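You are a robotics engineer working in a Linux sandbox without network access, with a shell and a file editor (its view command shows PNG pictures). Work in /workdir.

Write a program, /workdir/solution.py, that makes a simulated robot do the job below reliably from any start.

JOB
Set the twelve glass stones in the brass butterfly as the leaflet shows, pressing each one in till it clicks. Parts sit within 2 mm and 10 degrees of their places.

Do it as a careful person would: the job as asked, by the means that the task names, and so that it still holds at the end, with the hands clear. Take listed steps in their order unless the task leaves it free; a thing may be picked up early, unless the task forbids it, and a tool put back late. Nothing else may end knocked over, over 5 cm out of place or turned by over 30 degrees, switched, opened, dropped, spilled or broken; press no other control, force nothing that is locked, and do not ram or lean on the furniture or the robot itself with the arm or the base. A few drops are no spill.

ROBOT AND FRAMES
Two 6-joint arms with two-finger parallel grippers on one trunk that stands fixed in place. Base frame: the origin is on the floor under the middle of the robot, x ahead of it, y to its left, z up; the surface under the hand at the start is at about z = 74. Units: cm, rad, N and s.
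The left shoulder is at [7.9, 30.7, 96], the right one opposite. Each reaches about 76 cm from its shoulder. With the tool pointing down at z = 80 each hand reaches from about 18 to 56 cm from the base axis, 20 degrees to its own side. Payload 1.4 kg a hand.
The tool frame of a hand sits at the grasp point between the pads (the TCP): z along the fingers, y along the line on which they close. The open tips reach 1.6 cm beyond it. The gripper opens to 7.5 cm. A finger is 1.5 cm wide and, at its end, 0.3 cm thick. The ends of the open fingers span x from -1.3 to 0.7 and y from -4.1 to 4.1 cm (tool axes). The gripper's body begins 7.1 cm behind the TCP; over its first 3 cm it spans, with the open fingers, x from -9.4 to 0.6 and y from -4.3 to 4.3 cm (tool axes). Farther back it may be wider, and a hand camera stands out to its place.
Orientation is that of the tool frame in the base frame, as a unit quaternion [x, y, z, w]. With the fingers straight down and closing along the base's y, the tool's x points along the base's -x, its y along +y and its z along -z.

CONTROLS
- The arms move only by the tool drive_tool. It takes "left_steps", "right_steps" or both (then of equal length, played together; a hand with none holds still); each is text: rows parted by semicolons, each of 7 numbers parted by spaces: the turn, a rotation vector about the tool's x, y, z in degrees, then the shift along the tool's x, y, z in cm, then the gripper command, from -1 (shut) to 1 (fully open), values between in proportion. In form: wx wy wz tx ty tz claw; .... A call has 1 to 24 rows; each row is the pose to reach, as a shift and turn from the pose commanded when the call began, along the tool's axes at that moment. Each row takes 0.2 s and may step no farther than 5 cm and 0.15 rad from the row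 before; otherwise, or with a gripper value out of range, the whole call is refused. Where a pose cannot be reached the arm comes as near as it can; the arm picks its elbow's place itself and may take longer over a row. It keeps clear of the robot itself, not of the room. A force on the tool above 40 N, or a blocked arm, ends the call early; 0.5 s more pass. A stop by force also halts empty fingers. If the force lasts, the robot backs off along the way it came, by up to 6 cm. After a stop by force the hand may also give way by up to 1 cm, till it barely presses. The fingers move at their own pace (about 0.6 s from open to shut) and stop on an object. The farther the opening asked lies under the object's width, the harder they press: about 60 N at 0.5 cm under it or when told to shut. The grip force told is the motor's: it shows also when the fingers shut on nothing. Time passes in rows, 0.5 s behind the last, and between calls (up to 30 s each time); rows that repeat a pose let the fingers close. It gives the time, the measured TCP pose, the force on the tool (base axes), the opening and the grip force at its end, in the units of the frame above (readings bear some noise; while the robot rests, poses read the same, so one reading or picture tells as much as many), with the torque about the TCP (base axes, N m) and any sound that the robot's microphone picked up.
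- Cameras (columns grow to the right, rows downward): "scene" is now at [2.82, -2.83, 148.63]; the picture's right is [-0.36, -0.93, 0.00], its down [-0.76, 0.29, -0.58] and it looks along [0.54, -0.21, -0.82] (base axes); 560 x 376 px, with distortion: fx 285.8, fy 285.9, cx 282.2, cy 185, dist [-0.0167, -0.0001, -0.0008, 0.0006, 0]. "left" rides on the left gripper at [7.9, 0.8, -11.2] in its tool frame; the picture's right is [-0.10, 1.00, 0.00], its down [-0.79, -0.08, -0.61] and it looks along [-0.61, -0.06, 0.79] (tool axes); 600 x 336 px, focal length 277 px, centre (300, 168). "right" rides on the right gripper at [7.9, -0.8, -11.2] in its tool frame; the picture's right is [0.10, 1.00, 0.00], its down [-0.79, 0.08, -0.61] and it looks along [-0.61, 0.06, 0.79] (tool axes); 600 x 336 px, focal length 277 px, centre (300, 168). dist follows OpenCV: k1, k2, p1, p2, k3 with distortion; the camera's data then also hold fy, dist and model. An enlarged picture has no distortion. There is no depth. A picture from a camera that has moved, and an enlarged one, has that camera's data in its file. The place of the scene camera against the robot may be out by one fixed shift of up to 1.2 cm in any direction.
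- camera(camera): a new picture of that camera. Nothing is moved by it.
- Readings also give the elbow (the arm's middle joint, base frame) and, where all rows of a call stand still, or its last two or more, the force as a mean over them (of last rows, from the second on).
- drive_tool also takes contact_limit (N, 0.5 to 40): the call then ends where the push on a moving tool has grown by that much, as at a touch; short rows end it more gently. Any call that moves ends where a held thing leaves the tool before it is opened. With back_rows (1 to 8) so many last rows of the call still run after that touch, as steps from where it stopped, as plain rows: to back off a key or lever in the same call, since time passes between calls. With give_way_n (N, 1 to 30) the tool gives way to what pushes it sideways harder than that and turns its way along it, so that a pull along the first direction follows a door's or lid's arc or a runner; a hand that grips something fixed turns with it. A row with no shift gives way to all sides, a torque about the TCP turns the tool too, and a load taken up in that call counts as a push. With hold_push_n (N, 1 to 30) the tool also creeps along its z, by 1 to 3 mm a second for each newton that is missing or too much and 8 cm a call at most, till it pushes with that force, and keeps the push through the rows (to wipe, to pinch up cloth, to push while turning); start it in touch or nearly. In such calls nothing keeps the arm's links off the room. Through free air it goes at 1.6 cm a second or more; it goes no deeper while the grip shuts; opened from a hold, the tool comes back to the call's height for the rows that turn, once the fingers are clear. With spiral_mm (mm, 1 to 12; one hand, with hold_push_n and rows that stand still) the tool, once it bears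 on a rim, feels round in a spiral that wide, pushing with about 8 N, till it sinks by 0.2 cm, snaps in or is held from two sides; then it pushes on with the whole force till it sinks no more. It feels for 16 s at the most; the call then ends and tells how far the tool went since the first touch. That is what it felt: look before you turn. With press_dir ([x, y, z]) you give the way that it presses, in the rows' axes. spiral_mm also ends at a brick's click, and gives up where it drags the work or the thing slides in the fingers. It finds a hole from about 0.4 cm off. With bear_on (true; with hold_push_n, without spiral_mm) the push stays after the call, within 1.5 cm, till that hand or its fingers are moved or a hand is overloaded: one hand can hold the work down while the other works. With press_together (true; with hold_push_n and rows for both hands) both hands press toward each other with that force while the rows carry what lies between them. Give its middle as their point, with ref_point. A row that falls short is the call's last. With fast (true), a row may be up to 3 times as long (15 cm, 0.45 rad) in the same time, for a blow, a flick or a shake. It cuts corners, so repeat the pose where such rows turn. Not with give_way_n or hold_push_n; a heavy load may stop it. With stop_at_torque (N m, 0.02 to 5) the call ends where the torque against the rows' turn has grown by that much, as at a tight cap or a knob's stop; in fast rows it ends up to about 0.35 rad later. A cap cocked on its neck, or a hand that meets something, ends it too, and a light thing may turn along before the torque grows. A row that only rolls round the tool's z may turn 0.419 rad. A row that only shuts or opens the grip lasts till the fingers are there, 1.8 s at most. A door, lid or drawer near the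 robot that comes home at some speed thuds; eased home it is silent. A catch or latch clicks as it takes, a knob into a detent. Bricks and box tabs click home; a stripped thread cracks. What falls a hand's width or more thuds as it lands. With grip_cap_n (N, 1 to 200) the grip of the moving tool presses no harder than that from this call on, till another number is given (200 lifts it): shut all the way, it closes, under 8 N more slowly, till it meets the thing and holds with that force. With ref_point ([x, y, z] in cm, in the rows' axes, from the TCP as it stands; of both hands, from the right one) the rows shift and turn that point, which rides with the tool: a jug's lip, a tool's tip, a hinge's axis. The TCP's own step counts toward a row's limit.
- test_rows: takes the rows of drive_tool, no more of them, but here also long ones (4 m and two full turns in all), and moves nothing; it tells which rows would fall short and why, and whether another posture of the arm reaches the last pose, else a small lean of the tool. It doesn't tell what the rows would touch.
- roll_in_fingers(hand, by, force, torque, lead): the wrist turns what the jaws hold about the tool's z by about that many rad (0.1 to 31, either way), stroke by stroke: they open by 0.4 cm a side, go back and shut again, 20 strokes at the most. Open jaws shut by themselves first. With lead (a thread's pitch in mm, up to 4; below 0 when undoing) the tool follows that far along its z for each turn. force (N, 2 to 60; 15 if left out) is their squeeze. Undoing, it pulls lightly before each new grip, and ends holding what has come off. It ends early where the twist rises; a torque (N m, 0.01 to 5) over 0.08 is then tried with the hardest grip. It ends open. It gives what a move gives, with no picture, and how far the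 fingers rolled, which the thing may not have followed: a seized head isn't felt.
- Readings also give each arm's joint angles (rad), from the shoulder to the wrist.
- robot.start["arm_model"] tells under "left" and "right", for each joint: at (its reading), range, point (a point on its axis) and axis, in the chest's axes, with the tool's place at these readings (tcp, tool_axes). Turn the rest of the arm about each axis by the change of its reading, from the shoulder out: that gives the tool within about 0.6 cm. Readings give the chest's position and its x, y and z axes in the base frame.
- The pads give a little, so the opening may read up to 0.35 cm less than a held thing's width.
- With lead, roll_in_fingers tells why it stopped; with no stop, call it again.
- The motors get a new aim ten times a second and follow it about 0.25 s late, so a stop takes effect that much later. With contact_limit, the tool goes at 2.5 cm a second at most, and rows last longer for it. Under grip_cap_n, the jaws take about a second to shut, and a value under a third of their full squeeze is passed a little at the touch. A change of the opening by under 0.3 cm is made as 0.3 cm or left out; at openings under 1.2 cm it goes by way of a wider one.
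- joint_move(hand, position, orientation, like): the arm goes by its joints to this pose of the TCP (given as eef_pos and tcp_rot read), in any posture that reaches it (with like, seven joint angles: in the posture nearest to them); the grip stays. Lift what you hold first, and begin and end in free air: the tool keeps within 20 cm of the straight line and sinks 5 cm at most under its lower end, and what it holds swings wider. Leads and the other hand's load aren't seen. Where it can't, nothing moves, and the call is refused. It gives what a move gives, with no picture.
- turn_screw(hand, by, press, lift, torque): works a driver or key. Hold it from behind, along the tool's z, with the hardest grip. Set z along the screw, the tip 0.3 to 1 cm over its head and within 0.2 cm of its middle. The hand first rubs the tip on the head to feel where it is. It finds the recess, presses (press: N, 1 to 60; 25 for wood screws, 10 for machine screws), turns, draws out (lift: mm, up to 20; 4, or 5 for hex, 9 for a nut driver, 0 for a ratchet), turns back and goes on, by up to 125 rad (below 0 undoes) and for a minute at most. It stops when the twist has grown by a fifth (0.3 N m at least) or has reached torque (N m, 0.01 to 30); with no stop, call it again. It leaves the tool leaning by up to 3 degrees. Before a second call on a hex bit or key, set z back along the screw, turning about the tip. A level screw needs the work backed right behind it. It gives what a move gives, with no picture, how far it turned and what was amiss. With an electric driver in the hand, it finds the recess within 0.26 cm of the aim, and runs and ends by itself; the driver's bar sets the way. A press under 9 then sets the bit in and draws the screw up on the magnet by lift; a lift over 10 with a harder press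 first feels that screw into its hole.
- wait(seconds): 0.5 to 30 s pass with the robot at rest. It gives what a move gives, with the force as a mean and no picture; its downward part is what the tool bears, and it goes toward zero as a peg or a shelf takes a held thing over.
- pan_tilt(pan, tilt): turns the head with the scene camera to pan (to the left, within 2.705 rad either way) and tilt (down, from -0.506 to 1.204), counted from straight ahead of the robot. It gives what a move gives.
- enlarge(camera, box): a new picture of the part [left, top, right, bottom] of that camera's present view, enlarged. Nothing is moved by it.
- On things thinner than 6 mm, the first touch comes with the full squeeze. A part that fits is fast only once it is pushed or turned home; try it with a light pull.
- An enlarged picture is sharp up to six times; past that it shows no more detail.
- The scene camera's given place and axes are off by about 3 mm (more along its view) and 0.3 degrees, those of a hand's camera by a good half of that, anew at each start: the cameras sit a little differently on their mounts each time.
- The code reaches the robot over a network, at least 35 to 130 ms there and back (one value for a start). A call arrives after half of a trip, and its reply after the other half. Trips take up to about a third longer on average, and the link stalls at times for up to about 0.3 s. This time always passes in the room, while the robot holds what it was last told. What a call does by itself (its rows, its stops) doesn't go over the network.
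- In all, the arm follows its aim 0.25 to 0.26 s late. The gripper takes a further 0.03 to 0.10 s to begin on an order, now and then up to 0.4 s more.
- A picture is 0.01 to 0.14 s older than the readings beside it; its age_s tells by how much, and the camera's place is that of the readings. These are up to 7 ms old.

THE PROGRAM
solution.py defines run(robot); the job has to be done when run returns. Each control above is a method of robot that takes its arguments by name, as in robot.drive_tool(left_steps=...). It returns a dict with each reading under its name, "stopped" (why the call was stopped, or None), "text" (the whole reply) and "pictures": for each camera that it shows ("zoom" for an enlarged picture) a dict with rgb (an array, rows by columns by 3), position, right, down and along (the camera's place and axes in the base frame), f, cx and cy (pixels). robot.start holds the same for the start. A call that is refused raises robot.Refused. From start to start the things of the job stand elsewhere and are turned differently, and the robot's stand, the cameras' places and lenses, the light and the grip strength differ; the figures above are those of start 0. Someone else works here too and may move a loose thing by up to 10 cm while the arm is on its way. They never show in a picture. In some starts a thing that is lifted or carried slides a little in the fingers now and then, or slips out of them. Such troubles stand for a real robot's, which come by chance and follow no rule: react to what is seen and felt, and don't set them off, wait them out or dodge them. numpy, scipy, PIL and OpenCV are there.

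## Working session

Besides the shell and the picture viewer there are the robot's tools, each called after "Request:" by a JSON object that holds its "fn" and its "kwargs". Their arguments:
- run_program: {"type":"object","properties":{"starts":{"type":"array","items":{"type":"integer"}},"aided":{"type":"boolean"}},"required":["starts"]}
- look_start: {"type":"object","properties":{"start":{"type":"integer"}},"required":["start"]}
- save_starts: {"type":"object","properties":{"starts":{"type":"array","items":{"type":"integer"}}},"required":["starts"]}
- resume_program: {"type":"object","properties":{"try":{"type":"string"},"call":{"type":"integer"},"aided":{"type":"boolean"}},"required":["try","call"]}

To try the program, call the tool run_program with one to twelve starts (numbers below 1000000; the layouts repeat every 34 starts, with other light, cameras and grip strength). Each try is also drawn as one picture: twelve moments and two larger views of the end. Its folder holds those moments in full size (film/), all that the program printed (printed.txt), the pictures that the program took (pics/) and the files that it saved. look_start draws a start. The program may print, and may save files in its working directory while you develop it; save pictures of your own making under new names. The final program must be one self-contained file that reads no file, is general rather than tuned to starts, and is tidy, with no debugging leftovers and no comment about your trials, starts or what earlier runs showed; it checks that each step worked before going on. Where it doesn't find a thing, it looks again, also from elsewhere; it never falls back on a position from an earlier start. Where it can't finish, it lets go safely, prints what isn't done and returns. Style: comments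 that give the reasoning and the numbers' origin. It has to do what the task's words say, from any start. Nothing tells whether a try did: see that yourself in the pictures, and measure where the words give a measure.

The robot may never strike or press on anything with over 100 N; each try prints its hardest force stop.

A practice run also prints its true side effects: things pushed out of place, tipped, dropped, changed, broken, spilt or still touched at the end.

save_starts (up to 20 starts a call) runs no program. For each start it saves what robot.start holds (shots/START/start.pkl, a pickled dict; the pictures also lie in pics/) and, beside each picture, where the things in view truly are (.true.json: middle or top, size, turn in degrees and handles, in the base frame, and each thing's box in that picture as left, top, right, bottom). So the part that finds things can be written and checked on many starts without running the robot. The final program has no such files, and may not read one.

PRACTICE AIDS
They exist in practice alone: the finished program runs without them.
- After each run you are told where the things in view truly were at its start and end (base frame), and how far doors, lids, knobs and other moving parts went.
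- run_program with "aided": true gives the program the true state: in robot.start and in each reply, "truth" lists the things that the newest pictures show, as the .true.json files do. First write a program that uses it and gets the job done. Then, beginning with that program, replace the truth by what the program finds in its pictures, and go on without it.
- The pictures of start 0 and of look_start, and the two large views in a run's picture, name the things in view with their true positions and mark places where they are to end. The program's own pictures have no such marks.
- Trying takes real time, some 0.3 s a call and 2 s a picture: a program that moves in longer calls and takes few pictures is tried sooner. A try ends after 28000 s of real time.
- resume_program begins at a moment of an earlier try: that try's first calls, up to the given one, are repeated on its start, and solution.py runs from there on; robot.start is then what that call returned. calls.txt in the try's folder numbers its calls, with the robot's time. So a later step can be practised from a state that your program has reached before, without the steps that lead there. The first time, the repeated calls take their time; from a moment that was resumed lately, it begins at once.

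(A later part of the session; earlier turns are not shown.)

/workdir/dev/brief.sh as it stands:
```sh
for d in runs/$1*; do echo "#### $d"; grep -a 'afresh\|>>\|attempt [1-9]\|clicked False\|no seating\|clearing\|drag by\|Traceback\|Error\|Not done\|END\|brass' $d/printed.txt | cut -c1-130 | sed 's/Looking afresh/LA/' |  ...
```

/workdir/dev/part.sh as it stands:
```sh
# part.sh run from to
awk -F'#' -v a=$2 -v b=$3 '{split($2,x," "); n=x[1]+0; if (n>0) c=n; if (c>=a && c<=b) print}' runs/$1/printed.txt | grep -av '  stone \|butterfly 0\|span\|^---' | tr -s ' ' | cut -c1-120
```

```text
truly, at the start (base frame, cm): brass butterfly middle [55.5, -16.0, 74.3], turned 99.0 degrees; oval purple stone middle [54.5, 5.0, 74.7], turned 38.0 degrees; long black stone middle [46.8, -25.2, 74.9], turned 85.0 degrees; large round blue stone middle [45.9, 3.2, 74.7], turned -133.0 degrees; large round blue stone middle [37.4, 10.8, 74.7], turned -91.0 degrees; square pink stone middle [32.2, -35.8, 75.0], turned -78.0 degrees; square pink stone middle [28.4, -23.1, 75.5], turned -77.0 degrees; medium round red stone middle [42.4, 11.0, 74.7], turned 102.0 degrees; medium round red stone middle [56.6, -14.3, 75.3], turned -22.0 degrees; six-sided green stone middle [57.1, -6.0, 74.9], turned -10.0 degrees; six-sided green stone middle [38.1, 5.8, 74.7], turned -101.0 degrees; small round white stone middle [30.8, 18.4, 74.7], turned 99.0 degrees; small round white stone middle [49.5, -37.7, 74.7], turned 106.0 degrees; brass candle holder middle [38.7, 33.4, 75.6], turned -90.0 degrees; ladybird figure middle [44.7, 33.4, 77.4], turned -90.0 degrees; brass candle holder middle [38.7, 28.1, 75.6], turned -90.0 degrees
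truly, at the end (base frame, cm): brass butterfly middle [55.2, -15.9, 74.3], turned 100.0 degrees; oval purple stone middle [53.0, -16.3, 75.0], turned -80.0 degrees; long black stone middle [58.0, -15.4, 75.0], turned 100.0 degrees; large round blue stone middle [53.0, -21.5, 75.0], turned -170.0 degrees; large round blue stone middle [51.1, -11.3, 75.0], turned -125.0 degrees; square pink stone middle [50.7, -26.1, 75.1], turned 11.0 degrees; square pink stone middle [47.5, -7.8, 75.1], turned -82.0 degrees; medium round red stone middle [51.2, -7.1, 75.0], turned 78.0 degrees; medium round red stone middle [54.5, -25.4, 75.0], turned -102.0 degrees; six-sided green stone middle [59.5, -19.6, 75.0], turned -19.0 degrees; six-sided green stone middle [58.0, -10.9, 75.0], turned -80.0 degrees; small round white stone middle [60.6, -8.0, 75.0], turned 56.0 degrees; small round white stone middle [63.0, -21.4, 75.0], turned 123.0 degrees; pink mailer left front ear middle [31.5, -62.8, 74.1], turned to -0.0 degrees (shut 90.0, open 0.0); pink mailer left inner wall middle [39.7, -54.6, 74.1], turned to -0.0 degrees (shut 90.0, open 0.0); pink mailer left wall top middle [39.7, -58.0, 74.1], turned to -0.0 degrees (shut 90.0, open 0.0)
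truly, parts that move: pink mailer left front ear turns from 90 (shut) to 0 (open) degrees: -0 at the start, -0 to -0 on the way, -0 at the end; pink mailer front wall turns from 90 (shut) to 0 (open) degrees: 0 at the start, 0 to 0 on the way, 0 at the end; pink mailer left inner wall turns from 90 (shut) to 0 (open) degrees: -0 at the start, -0 to -0 on the way, -0 at the end; pink mailer left wall top turns from 90 (shut) to 0 (open) degrees: -0 at the start, -0 to -0 on the way, -0 at the end
9 -0.16  0.2 ]
#515    settled 0 [-0.12 -0.01 -0.07] yaw 0.2
#516    worked [-0.08  0.01  0.03]
#517    press 10 False [-4.0, -1.0, 12.8] [-0.18 -0.3  -0.2 ]
#518    press 16 True [-1.9, -0.2, 17.9] [-0.52 -0.28 -0.48]
#519   attempt 0 clicked True
#526 butterfly 0.65 815 [ 56.03 -15.75  73.44] 100.00439437865629
#536 off home None
All twelve stones are set.
------------------------------------------------------------------------------------------------------------------------------------------------------------------------------------------------------------------------------------------------------------------------------------------------------------------------------------------------------------------------------------------------------------------------------------------------------------------------------------------------------------------------------------------------------------------------------------------------------------------------------------------------------------------------------------------------------------------------------------------------------------------------------------------------------------------------------------------------------------------------------------------------------------------------------------------------------------------------------------------------------------------------------------------------------------------------------------------------------------------------------------------------------------------------------------------------------------------------------------------------------------------------------------------------------------------------------------------------------------------------------------------------------------------------------------------------------------------------------------------------------------------------------------------------------------------------------------------------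------------------------------------------------------------------------------------------------------------------------------------------------------------------------------------------------------------------------------------------------------------------------------------------------------------------------------------------------------------------------------------------------------------------------------------------------------------------------------------------------------------------------------------------------------------------------------------
END done 12 calls 536 real 943 cpu 98

start 4: the program ran to its end; ended at 705 s after 474 calls; force stops 0; side effects: none; picture: runs/022_start4/film.png
truly, at the start (base frame, cm): brass butterfly middle [52.2, -19.1, 74.3], turned -89.0 degrees; oval purple stone middle [26.5, -19.4, 75.5], turned -65.0 degrees; long black stone middle [45.5, -1.9, 74.7], turned 144.0 degrees; large round blue stone middle [26.9, 0.0, 75.5], turned 16.0 degrees; large round blue stone middle [36.4, 7.2, 75.2], turned 98.0 degrees; square pink stone middle [33.5, -7.5, 75.5], turned -70.0 degrees; square pink stone middle [61.7, 3.3, 74.7], turned 99.0 degrees; medium round red stone middle [48.8, 9.6, 74.7], turned 61.0 degrees; medium round red stone middle [34.2, -13.8, 75.5], turned 136.0 degrees; six-sided green stone middle [44.6, -24.4, 75.2], turned 21.0 degrees; six-sided green stone middle [31.3, -35.1, 74.7], turned 4.0 degrees; small round white stone middle [24.1, -30.0, 74.7], turned -177.0 degrees; small round white stone middle [35.9, 15.6, 74.7], turned 2.0 degrees; beige bead board middle [29.7, -8.0, 74.4], turned -90.0 degrees; bracelet box middle [39.7, -39.5, 74.9], turned -4.0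 degrees; brass candle holder middle [33.7, 22.5, 75.6], turned -90.0 degrees
truly, at the end (base frame, cm): brass butterfly middle [52.0, -19.2, 74.3], turned -88.0 degrees; oval purple stone middle [54.2, -19.2, 75.0], turned -88.0 degrees; long black stone middle [49.2, -19.3, 75.0], turned 92.0 degrees; large round blue stone middle [55.3, -24.3, 75.0], turned -21.0 degrees; large round blue stone middle [55.0, -13.9, 75.0], turned 114.0 degrees; square pink stone middle [58.5, -28.3, 75.1], turned -88.0 degrees; square pink stone middle [57.9, -9.7, 75.1], turned 2.0 degrees; medium round red stone middle [54.7, -28.5, 75.0], turned -21.0 degrees; medium round red stone middle [54.1, -9.9, 75.0], turned 114.0 degrees; six-sided green stone middle [48.2, -14.9, 75.0], turned 32.0 degrees; six-sided green stone middle [48.5, -23.7, 75.0], turned 32.0 degrees; small round white stone middle [45.1, -12.6, 75.0], turned 159.0 degrees; small round white stone middle [45.5, -26.2, 75.0], turned -44.0 degrees; pink mailer left front ear middle [26.5, -57.8, 74.1], turned to -0.0 degrees (shut 90.0, open 0.0); pink mailer front wall middle [26.4, -68.0, 74.1], turned to 0.0 degrees (shut 90.0, open 0.0); pink mailer left wall top middle [34.7, -53.0, 74.1], turned to -0.0 degrees (shut 90.0, open 0.0)
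truly, parts that move: pink mailer front wall turns from 90 (shut) to 0 (open) degrees: 0 at the start, 0 to 0 on the way, 0 at the end; pink mailer left outer wall turns from 90 (shut) to 0 (open) degrees: -0 at the start, -0 to -0 on the way, -0 at the end; pink mailer left wall top turns from 90 (shut) to 0 (open) degrees: -0 at the start, -0 to -0 on the way, -0 at the end; pink mailer left front ear turns from 90 (shut) to 0 (open) degrees: -0 at the start, -0 to -0 on the way, -0 at the end; pink mailer left inner wall turns from 90 (shut) to 0 (open) degrees: -0 at the start, -0 to -0 on the way, -0 at the end; pink mailer left lid wing turns from 90 (shut) to 0 (open) degrees: 0 at the start, 0 to 0 on the way, 0 at the end
[ 0.04 -0.05  0.04]
#453    settled 4 [0.16 0.05 0.02] yaw 0.1
#454    worked [-0.19 -0.06  0.22]
#455    press 10 False [0.6, 0.2, 14.6] [-0.35 -0.01  0.13]
#456    press 16 True [-2.1, -0.9, 20.7] [-0.52 -0.05 -0.02]
#457   attempt 0 clicked True
#464 butterfly 0.62 784 [ 51.42 -19.95  73.39] -88.33339256554328
#474 off home None
All twelve stones are set.
------------------------------------------------------------------------------------------------------------------------------------------------------------------------------------------------------------------------------------------------------------------------------------------------------------------------------------------------------------------------------------------------------------------------------------------------------------------------------------------------------------------------------------------------------------------------------------------------------------------------------------------------------------------------------------------------------------------------------------------------------------------------------------------------------------------------------------------------------------------------------------------------------------------------------------------------------------------------------------------------------------------------------------------------------------------------------------------------------------------------------------------------------------------------------------------------------------------------------------------------------------------------------------------------------------------------------------------------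------------------------------------------------------------------------------------------------------------------------------------------------------------------------------------------------------------------------------------------------------------------------------------------------------------------------------------------------------------------------------------------------------------------------------------------------------------------------------------------------------------------------------------------------------------------------------------------------------------------------------------------------------------------------------------------------------------------------------------------------------------------------------------------------------------------------------------
END done 12 calls 474 real 811 cpu 80
```

```bash
cd /workdir && sh dev/brief.sh 022 | cut -c1-200 | head -120
```

```text
#### runs/022_start0
#99 drag by green right cost 0.9;#174 no seating inf;#210 clearing red;#264 no seating inf;#470 no seating inf;#591 no seating inf;#647 drag by black right cost 0.9;END done 12 calls 675 real 1193 cpu
#### runs/022_start1
#212 clearing white;END done 12 calls 469 real 791 cpu 72;
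#### runs/022_start10
#70 drag by green right cost 0.9;#135 drag by green right cost 0.9;#275 clearing white;#615 drag by green right cost 0.9;END done 12 calls 645 real 1120 cpu 119;
#### runs/022_start17
#111 drag by blue right cost 0.6;#145 clearing green;#577 drag by black right cost 0.4;END done 12 calls 608 real 1038 cpu 104;
#### runs/022_start2
#16 clearing red;#79 attempt 0 clicked False;#92 attempt 1 clicked True;#121 no seating inf;#180 no seating inf;#380 no seating inf;#414 attempt 0 clicked False;#426 attempt 1 clicked True;END done 12
#### runs/022_start26
#90 drag by pink right cost 1.7;#204 clearing white; >> 285 ['stopped in row 4 (right hand): the arm was blocked; the commanded pose is now the measured one'];LA: stopped in row 4 (right hand): the ar
#### runs/022_start4
#170 no seating inf;#291 no seating inf;END done 12 calls 474 real 811 cpu 80;
#### runs/022_start6
#72 drag by blue right cost 0.6;#102 clearing green;#142 no seating inf;#239 clearing white;#346 no seating inf;#492 no seating inf;#583 no seating inf;#607 no seating inf;#667 drag by blue right cost
```

```bash
cd /workdir && sh dev/brief.sh 022 | sed 's/#[0-9]* no seating inf;//g'; sh dev/part.sh 022_start26 268 300 | cut -c1-220
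```

```text
#### runs/022_start0
#99 drag by green right cost 0.9;#210 clearing red;#647 drag by black right cost 0.9;END done 12 calls 675 real 1193 cpu 132;
#### runs/022_start1
#212 clearing white;END done 12 calls 469 real 791 cpu 72;
#### runs/022_start10
#70 drag by green right cost 0.9;#135 drag by green right cost 0.9;#275 clearing white;#615 drag by green right cost 0.9;END done 12 calls 645 real 1120 cpu 119;
#### runs/022_start17
#111 drag by blue right cost 0.6;#145 clearing green;#577 drag by black right cost 0.4;END done 12 calls 608 real 1038 cpu 104;
#### runs/022_start2
#16 clearing red;#79 attempt 0 clicked False;#92 attempt 1 clicked True;#414 attempt 0 clicked False;#426 attempt 1 clicked True;END done 12 calls 536 real 943 cpu 98;
#### runs/022_start26
#90 drag by pink right cost 1.7;#204 clearing white; >> 285 ['stopped in row 4 (right hand): the arm was blocked; the commanded pose is now the measured one'];LA: stopped in row 4 (right hand): the arm was blocked; the commanded pose is now the measured one.;#670 drag by pink right cost 1.8;END done 12 calls 706 real 1183 cpu 101;
#### runs/022_start4
END done 12 calls 474 real 811 cpu 80;
#### runs/022_start6
#72 drag by blue right cost 0.6;#102 clearing green;#239 clearing white;#667 drag by blue right cost 0.6;END done 12 calls 701 real 1243 cpu 132;
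#268 width 2.62 [-0.11 0.05 0. ]
#270 held [ 0.03 -0.01 -0.21] rot [1. 1. 0.] score 0.75
#270 seating cost 3.1 lean 52 q [ 0.76 1.3 0.81 0.13 0.13 -0.09]
#275 held [0. 0. 0.] rot [0. 0. 0.] score 0.39
#275 sight 381 [-0.21 0.2 0.36] [ 0.8 -0.1 -0.3]
#275 lead 267 slope 0.20 doubt 0.25
#278 sight 287 [ 0.31 -0.25 0.48] [ 0.8 -0.3 -0.4]
#278 drift [ 0.31 -0.25 0.12]
#281 settled 2 [0.08 0.01 0.01] yaw -0.2
#282 worked [ 0.63 -0.12 0.35]
#283 press 10 False [1.1, 0.3, 11.7] [ 0.37 -0.27 -0.13]
#284 press 16 False [0.0, -0.4, 18.3] [ 0.11 -0.45 -0.62]
 >> 285 ['stopped in row 4 (right hand): the arm was blocked; the commanded pose is now the measured one']
Looking afresh: stopped in row 4 (right hand): the arm was blocked; the commanded pose is now the measured one.
#286 put down at [ 38. -10. 74.51] lean 52 tilt 1 cost 2.1
```

```bash
cd /workdir && sh dev/part.sh 022_start2 55 95 | cut -c1-200; echo; sh dev/part.sh 022_start2 398 428 | cut -c1-200; grep -h "calibrated" runs/022_*/printed.txt; grep -h drift runs/022_*/printed.txt | awk '{$1="";print}' | tr -d '[]' | awk '{d=sqrt($2*$2+$3*$3+$4*$4); print d}' | sort -n | awk '{a[NR]=$1} END{print NR,a[int(NR/2)],a[int(NR*.9)],a[NR]}'
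```

```text
#55 grasp cost 0.2 lean 32 q [ 0.13 0.58 2.1 -0.05 -0.08 0.14] width 1.3
#57 settled 0 [ 0.17 -0. 0.21] yaw 0.1
#58 again [-0.05 0.18 0.11] tilt 4 score 0.51 colour 0.83
#58 found black [ 47.4 -25.18 74.08] tilt 7 score 0.57 rival 0.40 TRUE [ 46.8 -25.2 74.9] 7
#61 settled 2 [ 0.14 -0. 0.07] yaw -0.1
#62 width 1.20 [-0.14 -0.01 -0.05]
#64 held [ 0.28 -0.01 -0.13] rot [ 0. 1. -0.] score 1.49
#64 seating cost 0.1 lean 27 q [ 0.27 1.02 1.16 0.53 -0.02 0.05]
#69 held [0. 0. 0.] rot [0. 0. 0.] score 1.00
#69 sight 920 [0. 0.07 0.08] [-0. -0.2 0.1]
#69 lead 219 slope 0.15 doubt 0.25
#72 sight 943 [ 0.1 -0.24 0.19] [ 0.2 -0.2 -0.3]
#72 drift [ 0.1 -0.24 0.1 ]
#74 settled 1 [-0.07 0.02 -0.07] yaw -0.0
#75 worked [-0.07 0.02 0.33]
#76 press 10 False [-5.7, -1.0, 11.6] [-0.19 -0.21 0.18]
#77 press 16 False [-1.4, -0.5, 19.5] [-0.35 -0.25 0.06]
#78 press 22 False [-4.9, -0.6, 25.0] [-0.76 -0.34 -0.27]
#79 attempt 0 clicked False
#82 held [0. 0. 0.] rot [0. 0. 0.] score 1.02
#82 sight 946 [0.06 0.11 0.16] [ 0.1 -0.2 0.2]
#82 lead 129 slope 0.15 doubt 0.25
#85 sight 942 [-0.06 0.16 0.21] [-0. -0.3 0.1]
#85 drift [-0.06 0.16 0.04]
#89 settled 3 [-0.04 -0.05 -0.03] yaw 0.0
#90 worked [-0.35 -0.18 0.07]
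#91 press 10 True [-3.0, -0.6, 11.7] [-0.56 -0.09 -0.12]
#92 attempt 1 clicked True
#95 == bezel 1 purple

#398 settled 2 [-0.02 0.03 -0.05] yaw -0.1
#399 width 2.07 [0.01 0.01 0.05]
#401 held [0.04 0.01 0.05] rot [-1. 0. 1.] score 1.47
#401 seating cost 0.2 lean 29 q [ 0.23 1.05 1.09 0.62 -0.25 0.47]
#405 held [0. 0. 0.] rot [0. 0. 0.] score 0.93
#405 sight 542 [ 0.01 -0.23 0.11] [-0.1 -0.1 -0. ]
#405 lead 206 slope 0.20 doubt 0.25
#408 sight 513 [0.03 0.06 0.18] [ 0.1 -0.2 0.2]
#408 drift [0.03 0.06 0.07]
#409 settled 0 [0.11 0.04 0.08] yaw 0.1
#410 worked [-0.07 0.1 0.32]
#411 press 10 False [3.5, 2.1, 13.4] [-0.17 -0.05 0.21]
#412 press 16 False [-0.2, 0.5, 19.0] [-0.37 -0.12 0.08]
#413 press 22 False [0.8, 1.1, 24.8] [-0.77 -0.22 -0.25]
#414 attempt 0 clicked False
#417 held [0. 0. 0.] rot [0. 0. 0.] score 0.96
#417 sight 572 [-0. 0.07 0.17] [-0. -0.1 0. ]
#417 lead 147 slope 0.20 doubt 0.42
#420 sight 496 [-0.08 0.17 0.22] [ 0. -0.2 0.2]
#420 drift [-0.08 0.17 0.05]
#423 settled 2 [-0.06 -0.05 0. ] yaw 0.0
#424 worked [-0.18 -0.08 0.02]
#425 press 10 True [1.6, -0.3, 12.5] [-0.42 0.09 -0.22]
#426 attempt 1 clicked True
#29 calibrated right 5 [-0.2  0.1  0.3 -1.7  0.1 -3.3] [-1.56  0.47 -0.07] [ 0.35 -0.11 -0.01] 1.7
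#248 calibrated left 5 [ 0.   0.2  0.3  1.3 -0.2 -2. ] [-0.41  0.65 -0.59] [-0.05 -0.11  0.13] 1.1
#27 calibrated right 5 [-1.  -0.2  0.3  3.   2.7 -1.2] [ 1.16  0.39 -1.07] [-0.16  0.08  0.03] 2.3
#107 calibrated left 5 [ 0.5 -0.   0.1 -3.7  0.3  0.7] [-1.9   0.58 -0.7 ] [ 0.22 -0.03 -0.13] 1.5
#29 calibrated left 5 [ 0.3  0.3  0.5  4.2 -0.  -0.4] [ 1.45  0.88 -0.66] [-0.12  0.05 -0.03] 1.0
#85 calibrated right 5 [-0.3  0.3  0.3 -0.   1.8 -3. ] [-0.08  0.46 -0.33] [-0.06  0.09  0.18] 1.6
#29 calibrated right 5 [ 0.   0.3  0.3  5.2 -1.  -2.3] [ 1.67  1.05 -0.91] [0.08 0.07 0.26] 1.5
#244 calibrated left 5 [-0.5  0.3  0.5  3.7 -0.8  0.5] [ 1.45  1.52 -0.79] [-0.07 -0.09  0.01] 1.5
#28 calibrated right 5 [ 0.1 -0.2  0.1 -2.2 -1.8  2.7] [-0.3   0.31 -0.83] [-0.15  0.04  0.1 ] 1.1
#110 calibrated left 5 [ 0.4  0.2  0.2 -0.1 -0.7 -1.4] [ 0.54  0.34 -0.91] [-0.29 -0.07  0.27] 1.1
#28 calibrated left 5 [ 0.6  0.1  0.3  0.6 -1.   1.6] [ 0.02  0.43 -0.94] [0.08 0.09 0.  ] 0.9
#105 calibrated right 5 [-0.2  0.2  0.3 -0.6  0.5 -0.5] [-0.28  0.12 -0.84] [ 0.31 -0.02  0.14] 1.5
#28 calibrated right 5 [ 0.3  0.   0.3 -4.3 -1.5 -2.6] [-2.2  -0.27 -0.41] [-0.17  0.05 -0.06] 0.8
#158 calibrated left 5 [-0.4  0.   0.3 -0.9  2.5  0.8] [-0.92 -0.81 -0.82] [-0.13  0.17  0.01] 1.3
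#30 calibrated right 5 [-0.   0.1  0.2  2.6  0.1  0.6] [ 1.2   0.79 -0.51] [-0.15  0.19  0.03] 1.7
99 0.175499 0.288097 0.553263
```

```bash
cd /workdir && grep -n "span\|lag\|== bezel\|seating cost\|Looking" runs/022_start26/printed.txt | cut -c1-170 | head -70; sh dev/part.sh 022_start26 228 270 | cut -c1-200
```

```text
14:#16 == bezel 0 black
15:#16 span 69.8 -> 60.0 [-9. 12.  0.] turn 0 ['blue', 'red', 'pink']
48:#121   lag [-1.37  1.78 -0.  ] [-0.  -0.  -1.5]
49:#122   lag [-1.15  1.43 -0.  ] [-0.91  1.19 -1.5 ]
50:#123   lag [-0.65  0.71 -0.  ] [-1.85  2.36 -1.5 ]
51:#124   lag [-0.49  0.42 -0.  ] [-2.51  3.07 -1.5 ]
52:#124   lag [-0.49  0.42 -0.  ] [-2.51  3.07 -1.5 ]
73:#158   seating cost 0.2 lean 30 q [-0.35  1.02  1.15  0.45  0.15 -0.27]
83:#175 == bezel 1 purple
91:#187   seating cost 0.0 lean 16 q [-0.35  1.04  1.06  0.76  0.09 -0.28]
101:#204 == bezel 2 blue
118:#236   seating cost 0.0 lean 20 q [-0.44  0.99  1.16  0.63 -0.06  0.19]
129:#252 == bezel 3 blue
137:#270   seating cost 3.1 lean 52 q [ 0.76  1.3   0.81  0.13  0.13 -0.09]
148:Looking afresh: stopped in row 4 (right hand): the arm was blocked; the commanded pose is now the measured one.
167:#327   seating cost 0.0 lean 21 q [-0.25  0.87  1.39  0.5   0.01  0.01]
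178:#347 == bezel 4 pink
186:#365   seating cost 0.3 lean 32 q [ 0.74  1.06  1.07  0.61 -0.42  0.74]
196:#380 == bezel 5 pink
204:#394   seating cost 0.0 lean 17 q [-0.17  0.8   1.52  0.51  0.04 -0.11]
215:#410 == bezel 6 red
232:#451   seating cost 0.1 lean 25 q [-0.5   1.    1.17  0.53 -0.06  0.14]
243:#471 == bezel 7 red
251:#486   seating cost 0.0 lean 16 q [-0.16  0.94  1.24  0.65 -0.02  0.08]
262:#501 == bezel 8 green
270:#519   seating cost 1.8 lean 49 q [ 0.65  1.23  0.9   0.17 -0.15  0.14]
281:#535 == bezel 9 green
298:#570   seating cost 0.2 lean 29 q [-0.21  1.03  1.12  0.5  -0.18  0.34]
309:#589 == bezel 10 white
317:#604   seating cost 0.6 lean 45 q [-0.44  1.03  1.25  0.06  0.12 -0.14]
328:#621 == bezel 11 white
336:#636   seating cost 0.2 lean 33 q [-0.19  1.06  1.08  0.4  -0.04  0.05]
353:#686   lag [ 1.58 -2.11  0.  ] [-0.  -0.  -1.5]
354:#687   lag [ 1.47 -1.97  0.  ] [ 0.9 -1.2 -1.5]
355:#688   lag [ 0.78 -0.9   0.  ] [ 1.79 -2.4  -1.5 ]
356:#689   lag [ 0.39 -0.26  0.  ] [ 2.57 -3.3  -1.5 ]
357:#689   lag [ 0.39 -0.26  0.  ] [ 2.57 -3.3  -1.5 ]
#228 found blue [40.05 10.27 74.63] tilt 0 score 1.30 rival 0.68 TRUE [40.3 9.6 75.5] 0
#229 grasp cost 0.0 lean 20 q [-0.55 0.58 1.96 0.24 0.02 -0.04] width 2.7
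#231 settled 0 [-0.06 -0.02 0.03] yaw -0.1
#232 again [-0.02 -0.03 -0.07] tilt 0 score 1.10 colour 0.37
#233 settled 0 [-0.03 -0.03 -0.03] yaw -0.2
#234 width 2.62 [-0.02 0.02 -0.09]
#236 held [-0.02 -0.01 -0.08] rot [-0. 0. 0.] score 1.23
#236 seating cost 0.0 lean 20 q [-0.44 0.99 1.16 0.63 -0.06 0.19]
#241 held [0. 0. 0.] rot [0. 0. 0.] score 1.00
#241 sight 902 [ 0.08 0.1 -0.04] [-0.1 0.1 0.1]
#241 lead 179 slope 0.20 doubt 0.32
#244 sight 977 [-0. -0.03 0.07] [-0.2 -0.1 0.1]
#244 drift [-0. -0.03 0.11]
#245 settled 0 [0.09 0.02 0.01] yaw 0.1
#246 worked [-0.27 -0.1 0.09]
#247 press 10 False [-3.2, 1.3, 11.9] [-0.33 0.15 -0.11]
#248 press 16 True [0.4, -1.1, 17.9] [-0.4 0.16 -0.33]
#249 attempt 0 clicked True
#252 == bezel 3 blue
#259 found blue [ 56.14 -16.16 73.64] tilt 0 score 0.99 rival 0.63 TRUE [ 56.3 -16.5 74.7] 0
#260 grasp cost 4.4 lean 52 q [ 0.3 0.78 1.97 -0.51 -0.14 0.11] width 2.7
#262 settled 0 [ 0.19 -0.02 0.14] yaw 0.2
#263 again [ 0.01 -0.02 0.03] tilt 0 score 0.72 colour 0.56
#267 settled 3 [ 0.08 -0.02 0.01] yaw -0.0
#268 width 2.62 [-0.11 0.05 0. ]
#270 held [ 0.03 -0.01 -0.21] rot [1. 1. 0.] score 0.75
#270 seating cost 3.1 lean 52 q [ 0.76 1.3 0.81 0.13 0.13 -0.09]
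```

Request:
{"fn": "run_program", "kwargs": {"starts": [7,9,11,12,13,14,15,16], "aided": true}}

```text
start 7: the program ran to its end; ended at 585 s after 401 calls; force stops 0; side effects: none; picture: runs/023_start7/film.png
truly, at the start (base frame, cm): brass butterfly middle [47.8, -26.9, 74.3], turned -93.0 degrees; oval purple stone middle [39.2, -34.9, 75.0], turned -9.0 degrees; long black stone middle [31.5, -23.4, 75.5], turned 168.0 degrees; large round blue stone middle [53.3, -5.1, 74.7], turned 131.0 degrees; large round blue stone middle [43.1, 4.6, 74.7], turned 35.0 degrees; square pink stone middle [30.4, 1.1, 75.5], turned -101.0 degrees; square pink stone middle [43.5, -13.4, 74.7], turned 37.0 degrees; medium round red stone middle [42.5, -20.5, 75.3], turned -116.0 degrees; medium round red stone middle [47.9, -2.3, 74.7], turned 106.0 degrees; six-sided green stone middle [28.9, -35.5, 74.7], turned -64.0 degrees; six-sided green stone middle [22.5, 0.2, 74.7], turned 27.0 degrees; small round white stone middle [57.0, -11.8, 74.7], turned 17.0 degrees; small round white stone middle [38.4, -9.1, 74.7], turned 84.0 degrees; beige bead board middle [29.7, -13.0, 74.4], turned -90.0 degrees; brass candle holder middle [33.7, 17.5, 75.6], turned -90.0 degrees; daisy figure middle [39.7, 17.5, 77.1], turned -90.0 degrees
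truly, at the end (base frame, cm): brass butterfly middle [47.4, -27.2, 74.3], turned -92.0 degrees; oval purple stone middle [49.6, -27.2, 75.0], turned -91.0 degrees; long black stone middle [44.6, -27.1, 75.0], turned 88.0 degrees; large round blue stone middle [50.7, -22.1, 75.0], turned 111.0 degrees; large round blue stone middle [50.4, -32.5, 75.0], turned -2.0 degrees; square pink stone middle [53.3, -36.6, 75.1], turned 179.0 degrees; square pink stone middle [53.8, -18.1, 75.1], turned -3.0 degrees; medium round red stone middle [50.0, -17.9, 75.0], turned -69.0 degrees; medium round red stone middle [49.5, -36.5, 75.0], turned 66.0 degrees; six-sided green stone middle [43.9, -22.7, 75.0], turned 28.0 degrees; six-sided green stone middle [43.6, -31.5, 75.0], turned 27.0 degrees; small round white stone middle [40.5, -33.8, 75.0], turned -2.0 degrees; small round white stone middle [40.9, -20.2, 75.0], turned 64.0 degrees; pink mailer left front ear middle [26.5, -62.8, 74.1], turned to -0.0 degrees (shut 90.0, open 0.0); pink mailer left inner wall middle [34.7, -54.6, 74.1], turned to -0.0 degrees (shut 90.0, open 0.0); pink mailer left wall top middle [34.7, -58.0, 74.1], turned to -0.0 degrees (shut 90.0, open 0.0)
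truly, parts that move: pink mailer left inner wall turns from 90 (shut) to 0 (open) degrees: -0 at the start, -0 to -0 on the way, -0 at the end; pink mailer left wall top turns from 90 (shut) to 0 (open) degrees: -0 at the start, -0 to -0 on the way, -0 at the end; pink mailer left outer wall turns from 90 (shut) to 0 (open) degrees: -0 at the start, -0 to -0 on the way, -0 at the end; pink mailer left front ear turns from 90 (shut) to 0 (open) degrees: -0 at the start, -0 to -0 on the way, -0 at the end; pink mailer left lid wing turns from 90 (shut) to 0 (open) degrees: 0 at the start, 0 to 0 on the way, 0 at the end
5 -0.11  0.06]
#380    settled 1 [-0.03 -0.02  0.05] yaw -0.2
#381    worked [-0.05  0.05  0.01]
#382    press 10 False [0.6, -0.4, 12.1] [-0.19 -0.01 -0.13]
#383    press 16 True [-0.6, -1.0, 17.2] [-0.43 -0.06 -0.33]
#384   attempt 0 clicked True
#391 butterfly 0.68 891 [ 47.3  -26.81  73.81] -91.97799088975363
#401 off home None
All twelve stones are set.
------------------------------------------------------------------------------------------------------------------------------------------------------------------------------------------------------------------------------------------------------------------------------------------------------------------------------------------------------------------------------------------------------------------------------------------------------------------------------------------------------------------------------------------------------------------------------------------------------------------------------------------------------------------------------------------------------------------------------------------------------------------------------------------------------------------------------------------------------------------------------------------------------------------------------------------------------------------------------------------------------------------------------------------------------------------------------------------------------------------------------------------------------------------------------------------------------------------------------------------------------------------------------------------------------------------------------------------------------------------------------------------------------------------------------------------------------------------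------------------------------------------------------------------------------------------------------------------------------------------------------------------------------------------------------------------------------------------------------------------------------------------------------------------------------------------------------------------------------------------------------------------------------------------------------------------------------------------------------------------------------------------------------------------------------------------------------------------------------------------------------------------------------------------------------------------
END done 12 calls 401 real 674 cpu 67

start 9: the program ran to its end; ended at 661 s after 472 calls; force stops 0; side effects: none; picture: runs/023_start9/film.png
truly, at the start (base frame, cm): brass butterfly middle [45.1, -26.8, 74.3], turned 95.0 degrees; oval purple stone middle [48.7, -9.0, 74.7], turned -1.0 degrees; long black stone middle [47.1, -16.9, 74.9], turned 20.0 degrees; large round blue stone middle [46.3, -0.7, 74.7], turned 66.0 degrees; large round blue stone middle [41.3, -23.2, 75.4], turned -45.0 degrees; square pink stone middle [35.1, -5.2, 74.7], turned -27.0 degrees; square pink stone middle [32.0, -28.7, 74.7], turned -41.0 degrees; medium round red stone middle [33.5, -22.6, 74.7], turned -49.0 degrees; medium round red stone middle [29.9, -39.0, 74.7], turned 97.0 degrees; six-sided green stone middle [34.9, 10.6, 74.7], turned 107.0 degrees; six-sided green stone middle [43.4, -9.2, 74.7], turned 19.0 degrees; small round white stone middle [26.1, 0.8, 75.5], turned -57.0 degrees; small round white stone middle [40.5, -3.6, 74.7], turned -92.0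 degrees; ladybird figure middle [34.7, 33.4, 77.4], turned -90.0 degrees; brass candle holder middle [28.7, 33.4, 75.6], turned -90.0 degrees; cream candle middle [40.7, 33.4, 77.9], turned -90.0 degrees
truly, at the end (base frame, cm): brass butterfly middle [44.8, -26.9, 74.3], turned 94.0 degrees; oval purple stone middle [42.6, -27.1, 75.0], turned -86.0 degrees; long black stone middle [47.6, -26.7, 75.0], turned 94.0 degrees; large round blue stone middle [41.2, -21.9, 75.0], turned 50.0 degrees; large round blue stone middle [42.0, -32.3, 75.0], turned -63.0 degrees; square pink stone middle [37.9, -18.1, 75.1], turned -87.0 degrees; square pink stone middle [39.3, -36.6, 75.1], turned 5.0 degrees; medium round red stone middle [41.7, -17.8, 75.0], turned 49.0 degrees; medium round red stone middle [43.1, -36.3, 75.0], turned 140.0 degrees; six-sided green stone middle [48.0, -22.2, 75.0], turned 95.0 degrees; six-sided green stone middle [48.7, -31.0, 75.0], turned -25.0 degrees; small round white stone middle [51.0, -19.6, 75.0], turned -109.0 degrees; small round white stone middle [52.0, -33.1, 75.0], turned -131.0 degrees; pink mailer left front ear middle [21.5, -62.8, 74.1], turned to -0.0 degrees (shut 90.0, open 0.0); pink mailer left inner wall middle [29.7, -54.6, 74.1], turned to -0.0 degrees (shut 90.0, open 0.0); pink mailer left wall top middle [29.7, -58.0, 74.1], turned to -0.0 degrees (shut 90.0, open 0.0)
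truly, parts that move: pink mailer left wall top turns from 90 (shut) to 0 (open) degrees: -0 at the start, -0 to -0 on the way, -0 at the end; pink mailer left inner wall turns from 90 (shut) to 0 (open) degrees: -0 at the start, -0 to -0 on the way, -0 at the end; pink mailer left outer wall turns from 90 (shut) to 0 (open) degrees: -0 at the start, -0 to -0 on the way, -0 at the end; pink mailer left front ear turns from 90 (shut) to 0 (open) degrees: -0 at the start, -0 to -0 on the way, -0 at the end; pink mailer left lid wing turns from 90 (shut) to 0 (open) degrees: 0 at the start, 0 to 0 on the way, 0 at the end
50   sight 350 [0.   0.23 0.05] [ 0.1 -0.2  0.3]
#450    drift [0.   0.23 0.04]
#452    settled 1 [-0.02  0.03  0.07] yaw 0.1
#453    worked [-0.11  0.02  0.07]
#454    press 10 True [0.6, 0.3, 13.1] [-0.24 -0.03 -0.1 ]
#455   attempt 0 clicked True
#462 butterfly 0.67 890 [ 45.16 -27.66  73.64] 94.42562966201612
#472 off home None
All twelve stones are set.
------------------------------------------------------------------------------------------------------------------------------------------------------------------------------------------------------------------------------------------------------------------------------------------------------------------------------------------------------------------------------------------------------------------------------------------------------------------------------------------------------------------------------------------------------------------------------------------------------------------------------------------------------------------------------------------------------------------------------------------------------------------------------------------------------------------------------------------------------------------------------------------------------------------------------------------------------------------------------------------------------------------------------------------------------------------------------------------------------------------------------------------------------------------------------------------------------------------------------------------------------------------------------------------------------------------------------------------------------------------------------------------------------------------------------------------------------------------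------------------------------------------------------------------------------------------------------------------------------------------------------------------------------------------------------------------------------------------------------------------------------------------------------------------------------------------------------------------------------------------------------------------------------------------------------------------------------------------------------------------------------------------------------------------------------------------------------------------------------------------------------------------------------------------------------------------
END done 12 calls 472 real 740 cpu 74

start 11: the program ran to its end; ended at 813 s after 571 calls; force stops 0; side effects: none; picture: runs/023_start11/film.png
truly, at the start (base frame, cm): brass butterfly middle [56.2, -18.3, 74.3], turned -93.0 degrees; oval purple stone middle [26.8, -20.9, 74.7], turned 118.0 degrees; long black stone middle [41.3, -6.8, 75.5], turned 140.0 degrees; large round blue stone middle [35.8, 2.8, 75.2], turned 3.0 degrees; large round blue stone middle [29.9, 8.9, 74.7], turned 104.0 degrees; square pink stone middle [55.6, 4.4, 74.7], turned -110.0 degrees; square pink stone middle [31.9, -23.7, 75.5], turned 86.0 degrees; medium round red stone middle [49.3, -36.9, 74.7], turned -42.0 degrees; medium round red stone middle [42.1, -40.6, 74.7], turned -84.0 degrees; six-sided green stone middle [33.0, -5.9, 75.5], turned -143.0 degrees; six-sided green stone middle [42.1, -14.2, 75.5], turned 12.0 degrees; small round white stone middle [47.9, -41.1, 74.7], turned 107.0 degrees; beige bead board middle [36.8, -16.0, 74.4], turned -93.0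 degrees; brass candle holder middle [38.7, 12.5, 75.6], turned -90.0 degrees; daisy figure middle [44.7, 12.5, 77.1], turned -90.0 degrees; brass candle holder middle [38.7, 17.8, 75.6], turned -90.0 degrees
truly, at the end (base frame, cm): brass butterfly middle [56.0, -19.1, 74.3], turned -95.0 degrees; oval purple stone middle [58.2, -19.3, 75.0], turned 85.0 degrees; long black stone middle [53.2, -18.9, 75.0], turned 85.0 degrees; large round blue stone middle [59.6, -14.2, 75.0], turned -72.0 degrees; large round blue stone middle [58.8, -24.6, 75.0], turned 40.0 degrees; square pink stone middle [62.9, -10.4, 75.1], turned 175.0 degrees; square pink stone middle [61.4, -28.9, 75.1], turned -4.0 degrees; medium round red stone middle [59.1, -10.1, 75.0], turned -28.0 degrees; medium round red stone middle [57.6, -28.6, 75.0], turned -94.0 degrees; six-sided green stone middle [52.1, -23.2, 75.0], turned 145.0 degrees; six-sided green stone middle [52.8, -14.5, 75.0], turned 25.0 degrees; small round white stone middle [48.8, -25.4, 75.0], turned 108.0 degrees; small round white stone middle [49.9, -11.8, 75.0], turned 153.0 degrees; pink mailer left front ear middle [31.5, -67.8, 74.1], turned to -0.0 degrees (shut 90.0, open 0.0); pink mailer left inner wall middle [39.7, -59.6, 74.1], turned to -0.0 degrees (shut 90.0, open 0.0); pink mailer left wall top middle [39.7, -63.0, 74.1], turned to -0.0 degrees (shut 90.0, open 0.0)
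truly, parts that move: pink mailer left inner wall turns from 90 (shut) to 0 (open) degrees: -0 at the start, -0 to -0 on the way, -0 at the end; pink mailer left wall top turns from 90 (shut) to 0 (open) degrees: -0 at the start, -0 to -0 on the way, -0 at the end; pink mailer left outer wall turns from 90 (shut) to 0 (open) degrees: -0 at the start, -0 to -0 on the way, -0 at the end; pink mailer left front ear turns from 90 (shut) to 0 (open) degrees: -0 at the start, -0 to -0 on the way, -0 at the end
 2.23 -0.  ] [-0.  -0.  -1.5]
#552   lag [ 1.18  2.11 -0.  ] [ 0.75  1.3  -1.5 ]
#553   lag [ 0.63  0.99 -0.  ] [ 1.48  2.61 -1.5 ]
#554   lag [ 0.16  0.1  -0.  ] [ 2.11  3.6  -1.5 ]
#554   lag [ 0.16  0.1  -0.  ] [ 2.11  3.6  -1.5 ]
#561 butterfly 0.67 803 [ 56.67 -19.59  73.58] -94.82429283128683
#571 off home [-0.16 -0.86 -0.  ]
All twelve stones are set.
---------------------------------------------------------------------------------------------------------------------------------------------------------------------------------------------------------------------------------------------------------------------------------------------------------------------------------------------------------------------------------------------------------------------------------------------------------------------------------------------------------------------------------------------------------------------------------------------------------------------------------------------------------------------------------------------------------------------------------------------------------------------------------------------------------------------------------------------------------------------------------------------------------------------------------------------------------------------------------------------------------------------------------------------------------------------------------------------------------------------------------------------------------------------------------------------------------------------------------------------------------------------------------------------------------------------------------------------------------------------------------------------------------------------------------------------------------------------------------------------------------------------------------------------------------------------------------------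---------------------------------------------------------------------------------------------------------------------------------------------------------------------------------------------------------------------------------------------------------------------------------------------------------------------------------------------------------------------------------------------------------------------------------------------------------------------------------------------------------------------------------------------------------------------------------------------
END done 12 calls 571 real 901 cpu 96

start 12: the program ran to its end; ended at 735 s after 511 calls; force stops 0; side effects: none; picture: runs/023_start12/film.png
truly, at the start (base frame, cm): brass butterfly middle [50.8, -8.6, 74.3], turned -179.0 degrees; oval purple stone middle [21.3, -21.4, 74.7], turned -81.0 degrees; long black stone middle [29.3, 4.0, 75.5], turned 171.0 degrees; large round blue stone middle [57.8, 4.0, 74.7], turned 2.0 degrees; large round blue stone middle [30.3, -2.8, 75.5], turned 81.0 degrees; square pink stone middle [41.2, -17.1, 75.2], turned -63.0 degrees; square pink stone middle [32.0, -29.4, 75.5], turned -42.0 degrees; medium round red stone middle [25.7, 9.4, 74.7], turned 139.0 degrees; medium round red stone middle [42.3, -21.9, 74.7], turned -106.0 degrees; six-sided green stone middle [49.9, 8.1, 74.7], turned -126.0 degrees; six-sided green stone middle [36.2, -35.7, 74.7], turned -35.0 degrees; small round white stone middle [50.7, -24.4, 74.7], turned -42.0 degrees; beige bead board middle [29.7, -13.0, 74.4], turned -90.0 degrees; brass candle holder middle [33.7, 17.5, 75.6], turned -90.0 degrees; daisy figure middle [39.7, 17.5, 77.1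], turned -90.0 degrees; brass candle holder middle [33.7, 22.8, 75.6], turned -90.0 degrees
truly, at the end (base frame, cm): brass butterfly middle [50.6, -9.0, 74.3], turned -179.0 degrees; oval purple stone middle [50.6, -11.1, 75.0], turned -179.0 degrees; long black stone middle [50.5, -6.1, 75.0], turned -179.0 degrees; large round blue stone middle [55.8, -12.0, 75.0], turned -21.0 degrees; large round blue stone middle [45.4, -12.3, 75.0], turned 46.0 degrees; square pink stone middle [60.0, -14.9, 75.1], turned 3.0 degrees; square pink stone middle [41.4, -15.3, 75.1], turned 0.0 degrees; medium round red stone middle [41.3, -11.5, 75.0], turned 90.0 degrees; medium round red stone middle [59.9, -11.1, 75.0], turned -89.0 degrees; six-sided green stone middle [54.9, -5.2, 75.0], turned -178.0 degrees; six-sided green stone middle [46.1, -5.4, 75.0], turned 1.0 degrees; small round white stone middle [57.2, -2.1, 75.0], turned 1.0 degrees; small round white stone middle [43.6, -2.4, 75.0], turned -90.0 degrees; pink mailer left front ear middle [26.5, -62.8, 74.1], turned to -0.0 degrees (shut 90.0, open 0.0); pink mailer left inner wall middle [34.7, -54.6, 74.1], turned to -0.0 degrees (shut 90.0, open 0.0); pink mailer left wall top middle [34.7, -58.0, 74.1], turned to -0.0 degrees (shut 90.0, open 0.0)
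truly, parts that move: pink mailer left inner wall turns from 90 (shut) to 0 (open) degrees: -0 at the start, -0 to -0 on the way, -0 at the end; pink mailer front wall turns from 90 (shut) to 0 (open) degrees: 0 at the start, 0 to 0 on the way, 0 at the end; pink mailer left front ear turns from 90 (shut) to 0 (open) degrees: -0 at the start, -0 to -0 on the way, -0 at the end; pink mailer left wall top turns from 90 (shut) to 0 (open) degrees: -0 at the start, -0 to -0 on the way, -0 at the end; pink mailer left outer wall turns from 90 (shut) to 0 (open) degrees: -0 at the start, -0 to -0 on the way, -0 at the end
 0.16 -0.17  0.11]
#490    settled 2 [-0.04  0.    0.08] yaw -0.2
#491    worked [-0.14 -0.04  0.02]
#492    press 10 False [3.6, 3.2, 12.6] [-0.15 -0.21 -0.06]
#493    press 16 True [-0.7, -0.7, 17.5] [-0.27 -0.23 -0.27]
#494   attempt 0 clicked True
#501 butterfly 0.67 907 [50.45 -8.58 73.85] -178.6443943361155
#511 off home None
All twelve stones are set.
---------------------------------------------------------------------------------------------------------------------------------------------------------------------------------------------------------------------------------------------------------------------------------------------------------------------------------------------------------------------------------------------------------------------------------------------------------------------------------------------------------------------------------------------------------------------------------------------------------------------------------------------------------------------------------------------------------------------------------------------------------------------------------------------------------------------------------------------------------------------------------------------------------------------------------------------------------------------------------------------------------------------------------------------------------------------------------------------------------------------------------------------------------------------------------------------------------------------------------------------------------------------------------------------------------------------------------------------------------------------------------------------------------------------------------------------------------------------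---------------------------------------------------------------------------------------------------------------------------------------------------------------------------------------------------------------------------------------------------------------------------------------------------------------------------------------------------------------------------------------------------------------------------------------------------------------------------------------------------------------------------------------------------------------------------------------------------------------------------------------------------------------------------------------------------------------
END done 12 calls 511 real 822 cpu 87

start 13: the program ran to its end; ended at 808 s after 536 calls; force stops 0; side effects: none; picture: runs/023_start13/film.png
truly, at the start (base frame, cm): brass butterfly middle [53.6, -8.0, 74.3], turned -90.0 degrees; oval purple stone middle [44.6, -33.0, 74.7], turned -132.0 degrees; long black stone middle [43.5, -9.4, 74.7], turned -91.0 degrees; large round blue stone middle [55.9, 13.9, 74.7], turned -32.0 degrees; large round blue stone middle [29.2, -2.2, 75.5], turned 97.0 degrees; square pink stone middle [49.2, -8.6, 75.4], turned 177.0 degrees; square pink stone middle [27.7, -30.2, 74.7], turned -11.0 degrees; medium round red stone middle [53.3, -23.8, 74.7], turned 60.0 degrees; medium round red stone middle [57.5, -9.0, 75.3], turned -177.0 degrees; six-sided green stone middle [43.6, -3.1, 74.9], turned -111.0 degrees; six-sided green stone middle [58.0, -1.9, 75.4], turned -126.0 degrees; small round white stone middle [46.2, 6.5, 74.7], turned -150.0 degrees; small round white stone middle [44.6, -15.1, 75.0], turned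 -166.0 degrees; beige bead board middle [34.7, -8.0, 74.4], turned -90.0 degrees; brass candle holder middle [38.7, 22.5, 75.6], turned -90.0 degrees; daisy figure middle [44.7, 22.5, 77.1], turned -90.0 degrees
truly, at the end (base frame, cm): brass butterfly middle [53.2, -7.8, 74.3], turned -77.0 degrees; oval purple stone middle [55.3, -7.3, 75.0], turned -77.0 degrees; long black stone middle [50.4, -8.4, 75.0], turned -77.0 degrees; large round blue stone middle [55.1, -2.0, 75.0], turned -55.0 degrees; large round blue stone middle [57.4, -12.1, 75.0], turned 59.0 degrees; square pink stone middle [57.1, 2.7, 75.1], turned -78.0 degrees; square pink stone middle [61.3, -15.4, 75.1], turned -76.0 degrees; medium round red stone middle [53.4, 1.8, 75.0], turned 102.0 degrees; medium round red stone middle [57.6, -16.3, 75.0], turned -99.0 degrees; six-sided green stone middle [50.6, -12.9, 75.0], turned -77.0 degrees; six-sided green stone middle [48.6, -4.3, 75.0], turned -77.0 degrees; small round white stone middle [45.1, -2.7, 75.0], turned -145.0 degrees; small round white stone middle [48.2, -15.9, 75.0], turned -144.0 degrees; pink mailer left front ear middle [31.5, -57.8, 74.1], turned to -0.0 degrees (shut 90.0, open 0.0); pink mailer front wall middle [31.4, -68.0, 74.1], turned to 0.0 degrees (shut 90.0, open 0.0); pink mailer left outer wall middle [39.7, -56.5, 74.1], turned to -0.0 degrees (shut 90.0, open 0.0)
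truly, parts that move: pink mailer left wall top turns from 90 (shut) to 0 (open) degrees: -0 at the start, -0 to -0 on the way, -0 at the end; pink mailer left outer wall turns from 90 (shut) to 0 (open) degrees: -0 at the start, -0 to -0 on the way, -0 at the end; pink mailer left inner wall turns from 90 (shut) to 0 (open) degrees: -0 at the start, -0 to -0 on the way, -0 at the end; pink mailer left front ear turns from 90 (shut) to 0 (open) degrees: -0 at the start, -0 to -0 on the way, -0 at the end; pink mailer front wall turns from 90 (shut) to 0 (open) degrees: 0 at the start, 0 to 0 on the way, 0 at the end
8 [0.   0.16 0.09] [ 0.  -0.2  0.1]
#514    drift [0.   0.16 0.12]
#516    settled 1 [-0.05 -0.02 -0.05] yaw 0.1
#517    worked [-0.07  0.01  0.09]
#518    press 10 True [-0.4, 0.7, 9.5] [-0.25  0.06 -0.17]
#519   attempt 0 clicked True
#526 butterfly 0.61 736 [53.54 -8.18 73.81] -76.80342385024332
#536 off home [-0.46  0.22  0.  ]
All twelve stones are set.
---------------------------------------------------------------------------------------------------------------------------------------------------------------------------------------------------------------------------------------------------------------------------------------------------------------------------------------------------------------------------------------------------------------------------------------------------------------------------------------------------------------------------------------------------------------------------------------------------------------------------------------------------------------------------------------------------------------------------------------------------------------------------------------------------------------------------------------------------------------------------------------------------------------------------------------------------------------------------------------------------------------------------------------------------------------------------------------------------------------------------------------------------------------------------------------------------------------------------------------------------------------------------------------------------------------------------------------------------------------------------------------------------------------------------------------------------------------------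---------------------------------------------------------------------------------------------------------------------------------------------------------------------------------------------------------------------------------------------------------------------------------------------------------------------------------------------------------------------------------------------------------------------------------------------------------------------------------------------------------------------------------------------------------------------------------------------------------------------------------------------------------------------------------------------------------------
END done 12 calls 536 real 892 cpu 87

start 14: the program ran to its end; ended at 933 s after 565 calls; force stops 0; side effects: none; picture: runs/023_start14/film.png
truly, at the start (base frame, cm): brass butterfly middle [54.0, 5.4, 74.3], turned 101.0 degrees; oval purple stone middle [48.2, 6.4, 75.0], turned 0.0 degrees; long black stone middle [53.3, -23.4, 74.7], turned 50.0 degrees; large round blue stone middle [31.2, 20.9, 74.7], turned 84.0 degrees; large round blue stone middle [32.5, -8.6, 75.5], turned 109.0 degrees; square pink stone middle [39.7, 7.7, 75.5], turned 111.0 degrees; square pink stone middle [39.3, 3.9, 75.5], turned -28.0 degrees; medium round red stone middle [50.2, -11.8, 74.7], turned 23.0 degrees; medium round red stone middle [26.0, -22.1, 74.7], turned 63.0 degrees; six-sided green stone middle [63.0, -14.9, 74.7], turned -157.0 degrees; six-sided green stone middle [37.2, -26.7, 74.7], turned -137.0 degrees; small round white stone middle [27.2, 9.1, 74.7], turned -109.0 degrees; small round white stone middle [26.1, -4.4, 74.7], turned -18.0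 degrees; beige bead board middle [34.7, -3.0, 74.4], turned -90.0 degrees; brass candle holder middle [38.7, 27.5, 75.6], turned -90.0 degrees; daisy figure middle [44.7, 27.5, 77.1], turned -90.0 degrees
truly, at the end (base frame, cm): brass butterfly middle [53.4, 6.2, 74.3], turned 104.0 degrees; oval purple stone middle [51.3, 5.6, 75.0], turned 104.0 degrees; long black stone middle [56.1, 6.9, 75.0], turned 104.0 degrees; large round blue stone middle [49.0, 10.4, 75.0], turned 82.0 degrees; large round blue stone middle [51.6, 0.3, 75.0], turned 105.0 degrees; square pink stone middle [45.1, 13.6, 75.1], turned -166.0 degrees; square pink stone middle [49.7, -4.4, 75.1], turned -75.0 degrees; medium round red stone middle [53.4, -3.4, 75.0], turned 37.0 degrees; medium round red stone middle [48.8, 14.6, 75.0], turned 148.0 degrees; six-sided green stone middle [58.0, 2.8, 75.0], turned -136.0 degrees; six-sided green stone middle [55.8, 11.3, 75.0], turned -137.0 degrees; small round white stone middle [61.6, 1.3, 75.0], turned -53.0 degrees; small round white stone middle [58.2, 14.4, 75.0], turned 37.0 degrees; pink mailer left front ear middle [31.5, -52.8, 74.1], turned to -0.0 degrees (shut 90.0, open 0.0); pink mailer front wall middle [31.4, -63.0, 74.1], turned to 0.0 degrees (shut 90.0, open 0.0); pink mailer left outer wall middle [39.7, -51.5, 74.1], turned to -0.0 degrees (shut 90.0, open 0.0)
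truly, parts that move: pink mailer left front ear turns from 90 (shut) to 0 (open) degrees: -0 at the start, -0 to -0 on the way, -0 at the end; pink mailer front wall turns from 90 (shut) to 0 (open) degrees: 0 at the start, 0 to 0 on the way, 0 at the end; pink mailer left outer wall turns from 90 (shut) to 0 (open) degrees: -0 at the start, -0 to -0 on the way, -0 at the end; pink mailer left wall top turns from 90 (shut) to 0 (open) degrees: -0 at the start, -0 to -0 on the way, -0 at the end; pink mailer left inner wall turns from 90 (shut) to 0 (open) degrees: -0 at the start, -0 to -0 on the way, -0 at the end; pink mailer left lid wing turns from 90 (shut) to 0 (open) degrees: 0 at the start, 0 to 0 on the way, 0 at the end; pink mailer left back ear turns from 90 (shut) to 0 (open) degrees: 0 at the start, 0 to 0 on the way, 0 at the end
5 -1.72  0.  ] [-0.  -0.  -1.5]
#546   lag [ 1.04 -1.57 -0.  ] [ 0.84 -1.25 -1.5 ]
#547   lag [ 0.78 -1.2  -0.  ] [ 1.67 -2.49 -1.5 ]
#548   lag [ 0.16 -0.22  0.  ] [ 2.45 -3.69 -1.5 ]
#548   lag [ 0.16 -0.22  0.  ] [ 2.45 -3.69 -1.5 ]
#555 butterfly 0.63 830 [53.27  6.89 73.96] 104.25272354025813
#565 off home [-0.64  0.77 -0.  ]
All twelve stones are set.
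------------------------------------------------------------------------------------------------------------------------------------------------------------------------------------------------------------------------------------------------------------------------------------------------------------------------------------------------------------------------------------------------------------------------------------------------------------------------------------------------------------------------------------------------------------------------------------------------------------------------------------------------------------------------------------------------------------------------------------------------------------------------------------------------------------------------------------------------------------------------------------------------------------------------------------------------------------------------------------------------------------------------------------------------------------------------------------------------------------------------------------------------------------------------------------------------------------------------------------------------------------------------------------------------------------------------------------------------------------------------------------------------------------------------------------------------------------------------------------------------------------------------------------------------------------------------------------------------------------------------------------------------------------------------------------------------------------------------------------------------------------------------------------------------------------------------------------------------------------------------------------------------------------------------------------------------------------------------------------------------------------------------------------------------------------------------------------------------------------------------------------------------------------------------------------
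END done 12 calls 565 real 1017 cpu 93

start 15: the program ran to its end; ended at 846 s after 588 calls; force stops 0; side effects: none; picture: runs/023_start15/film.png
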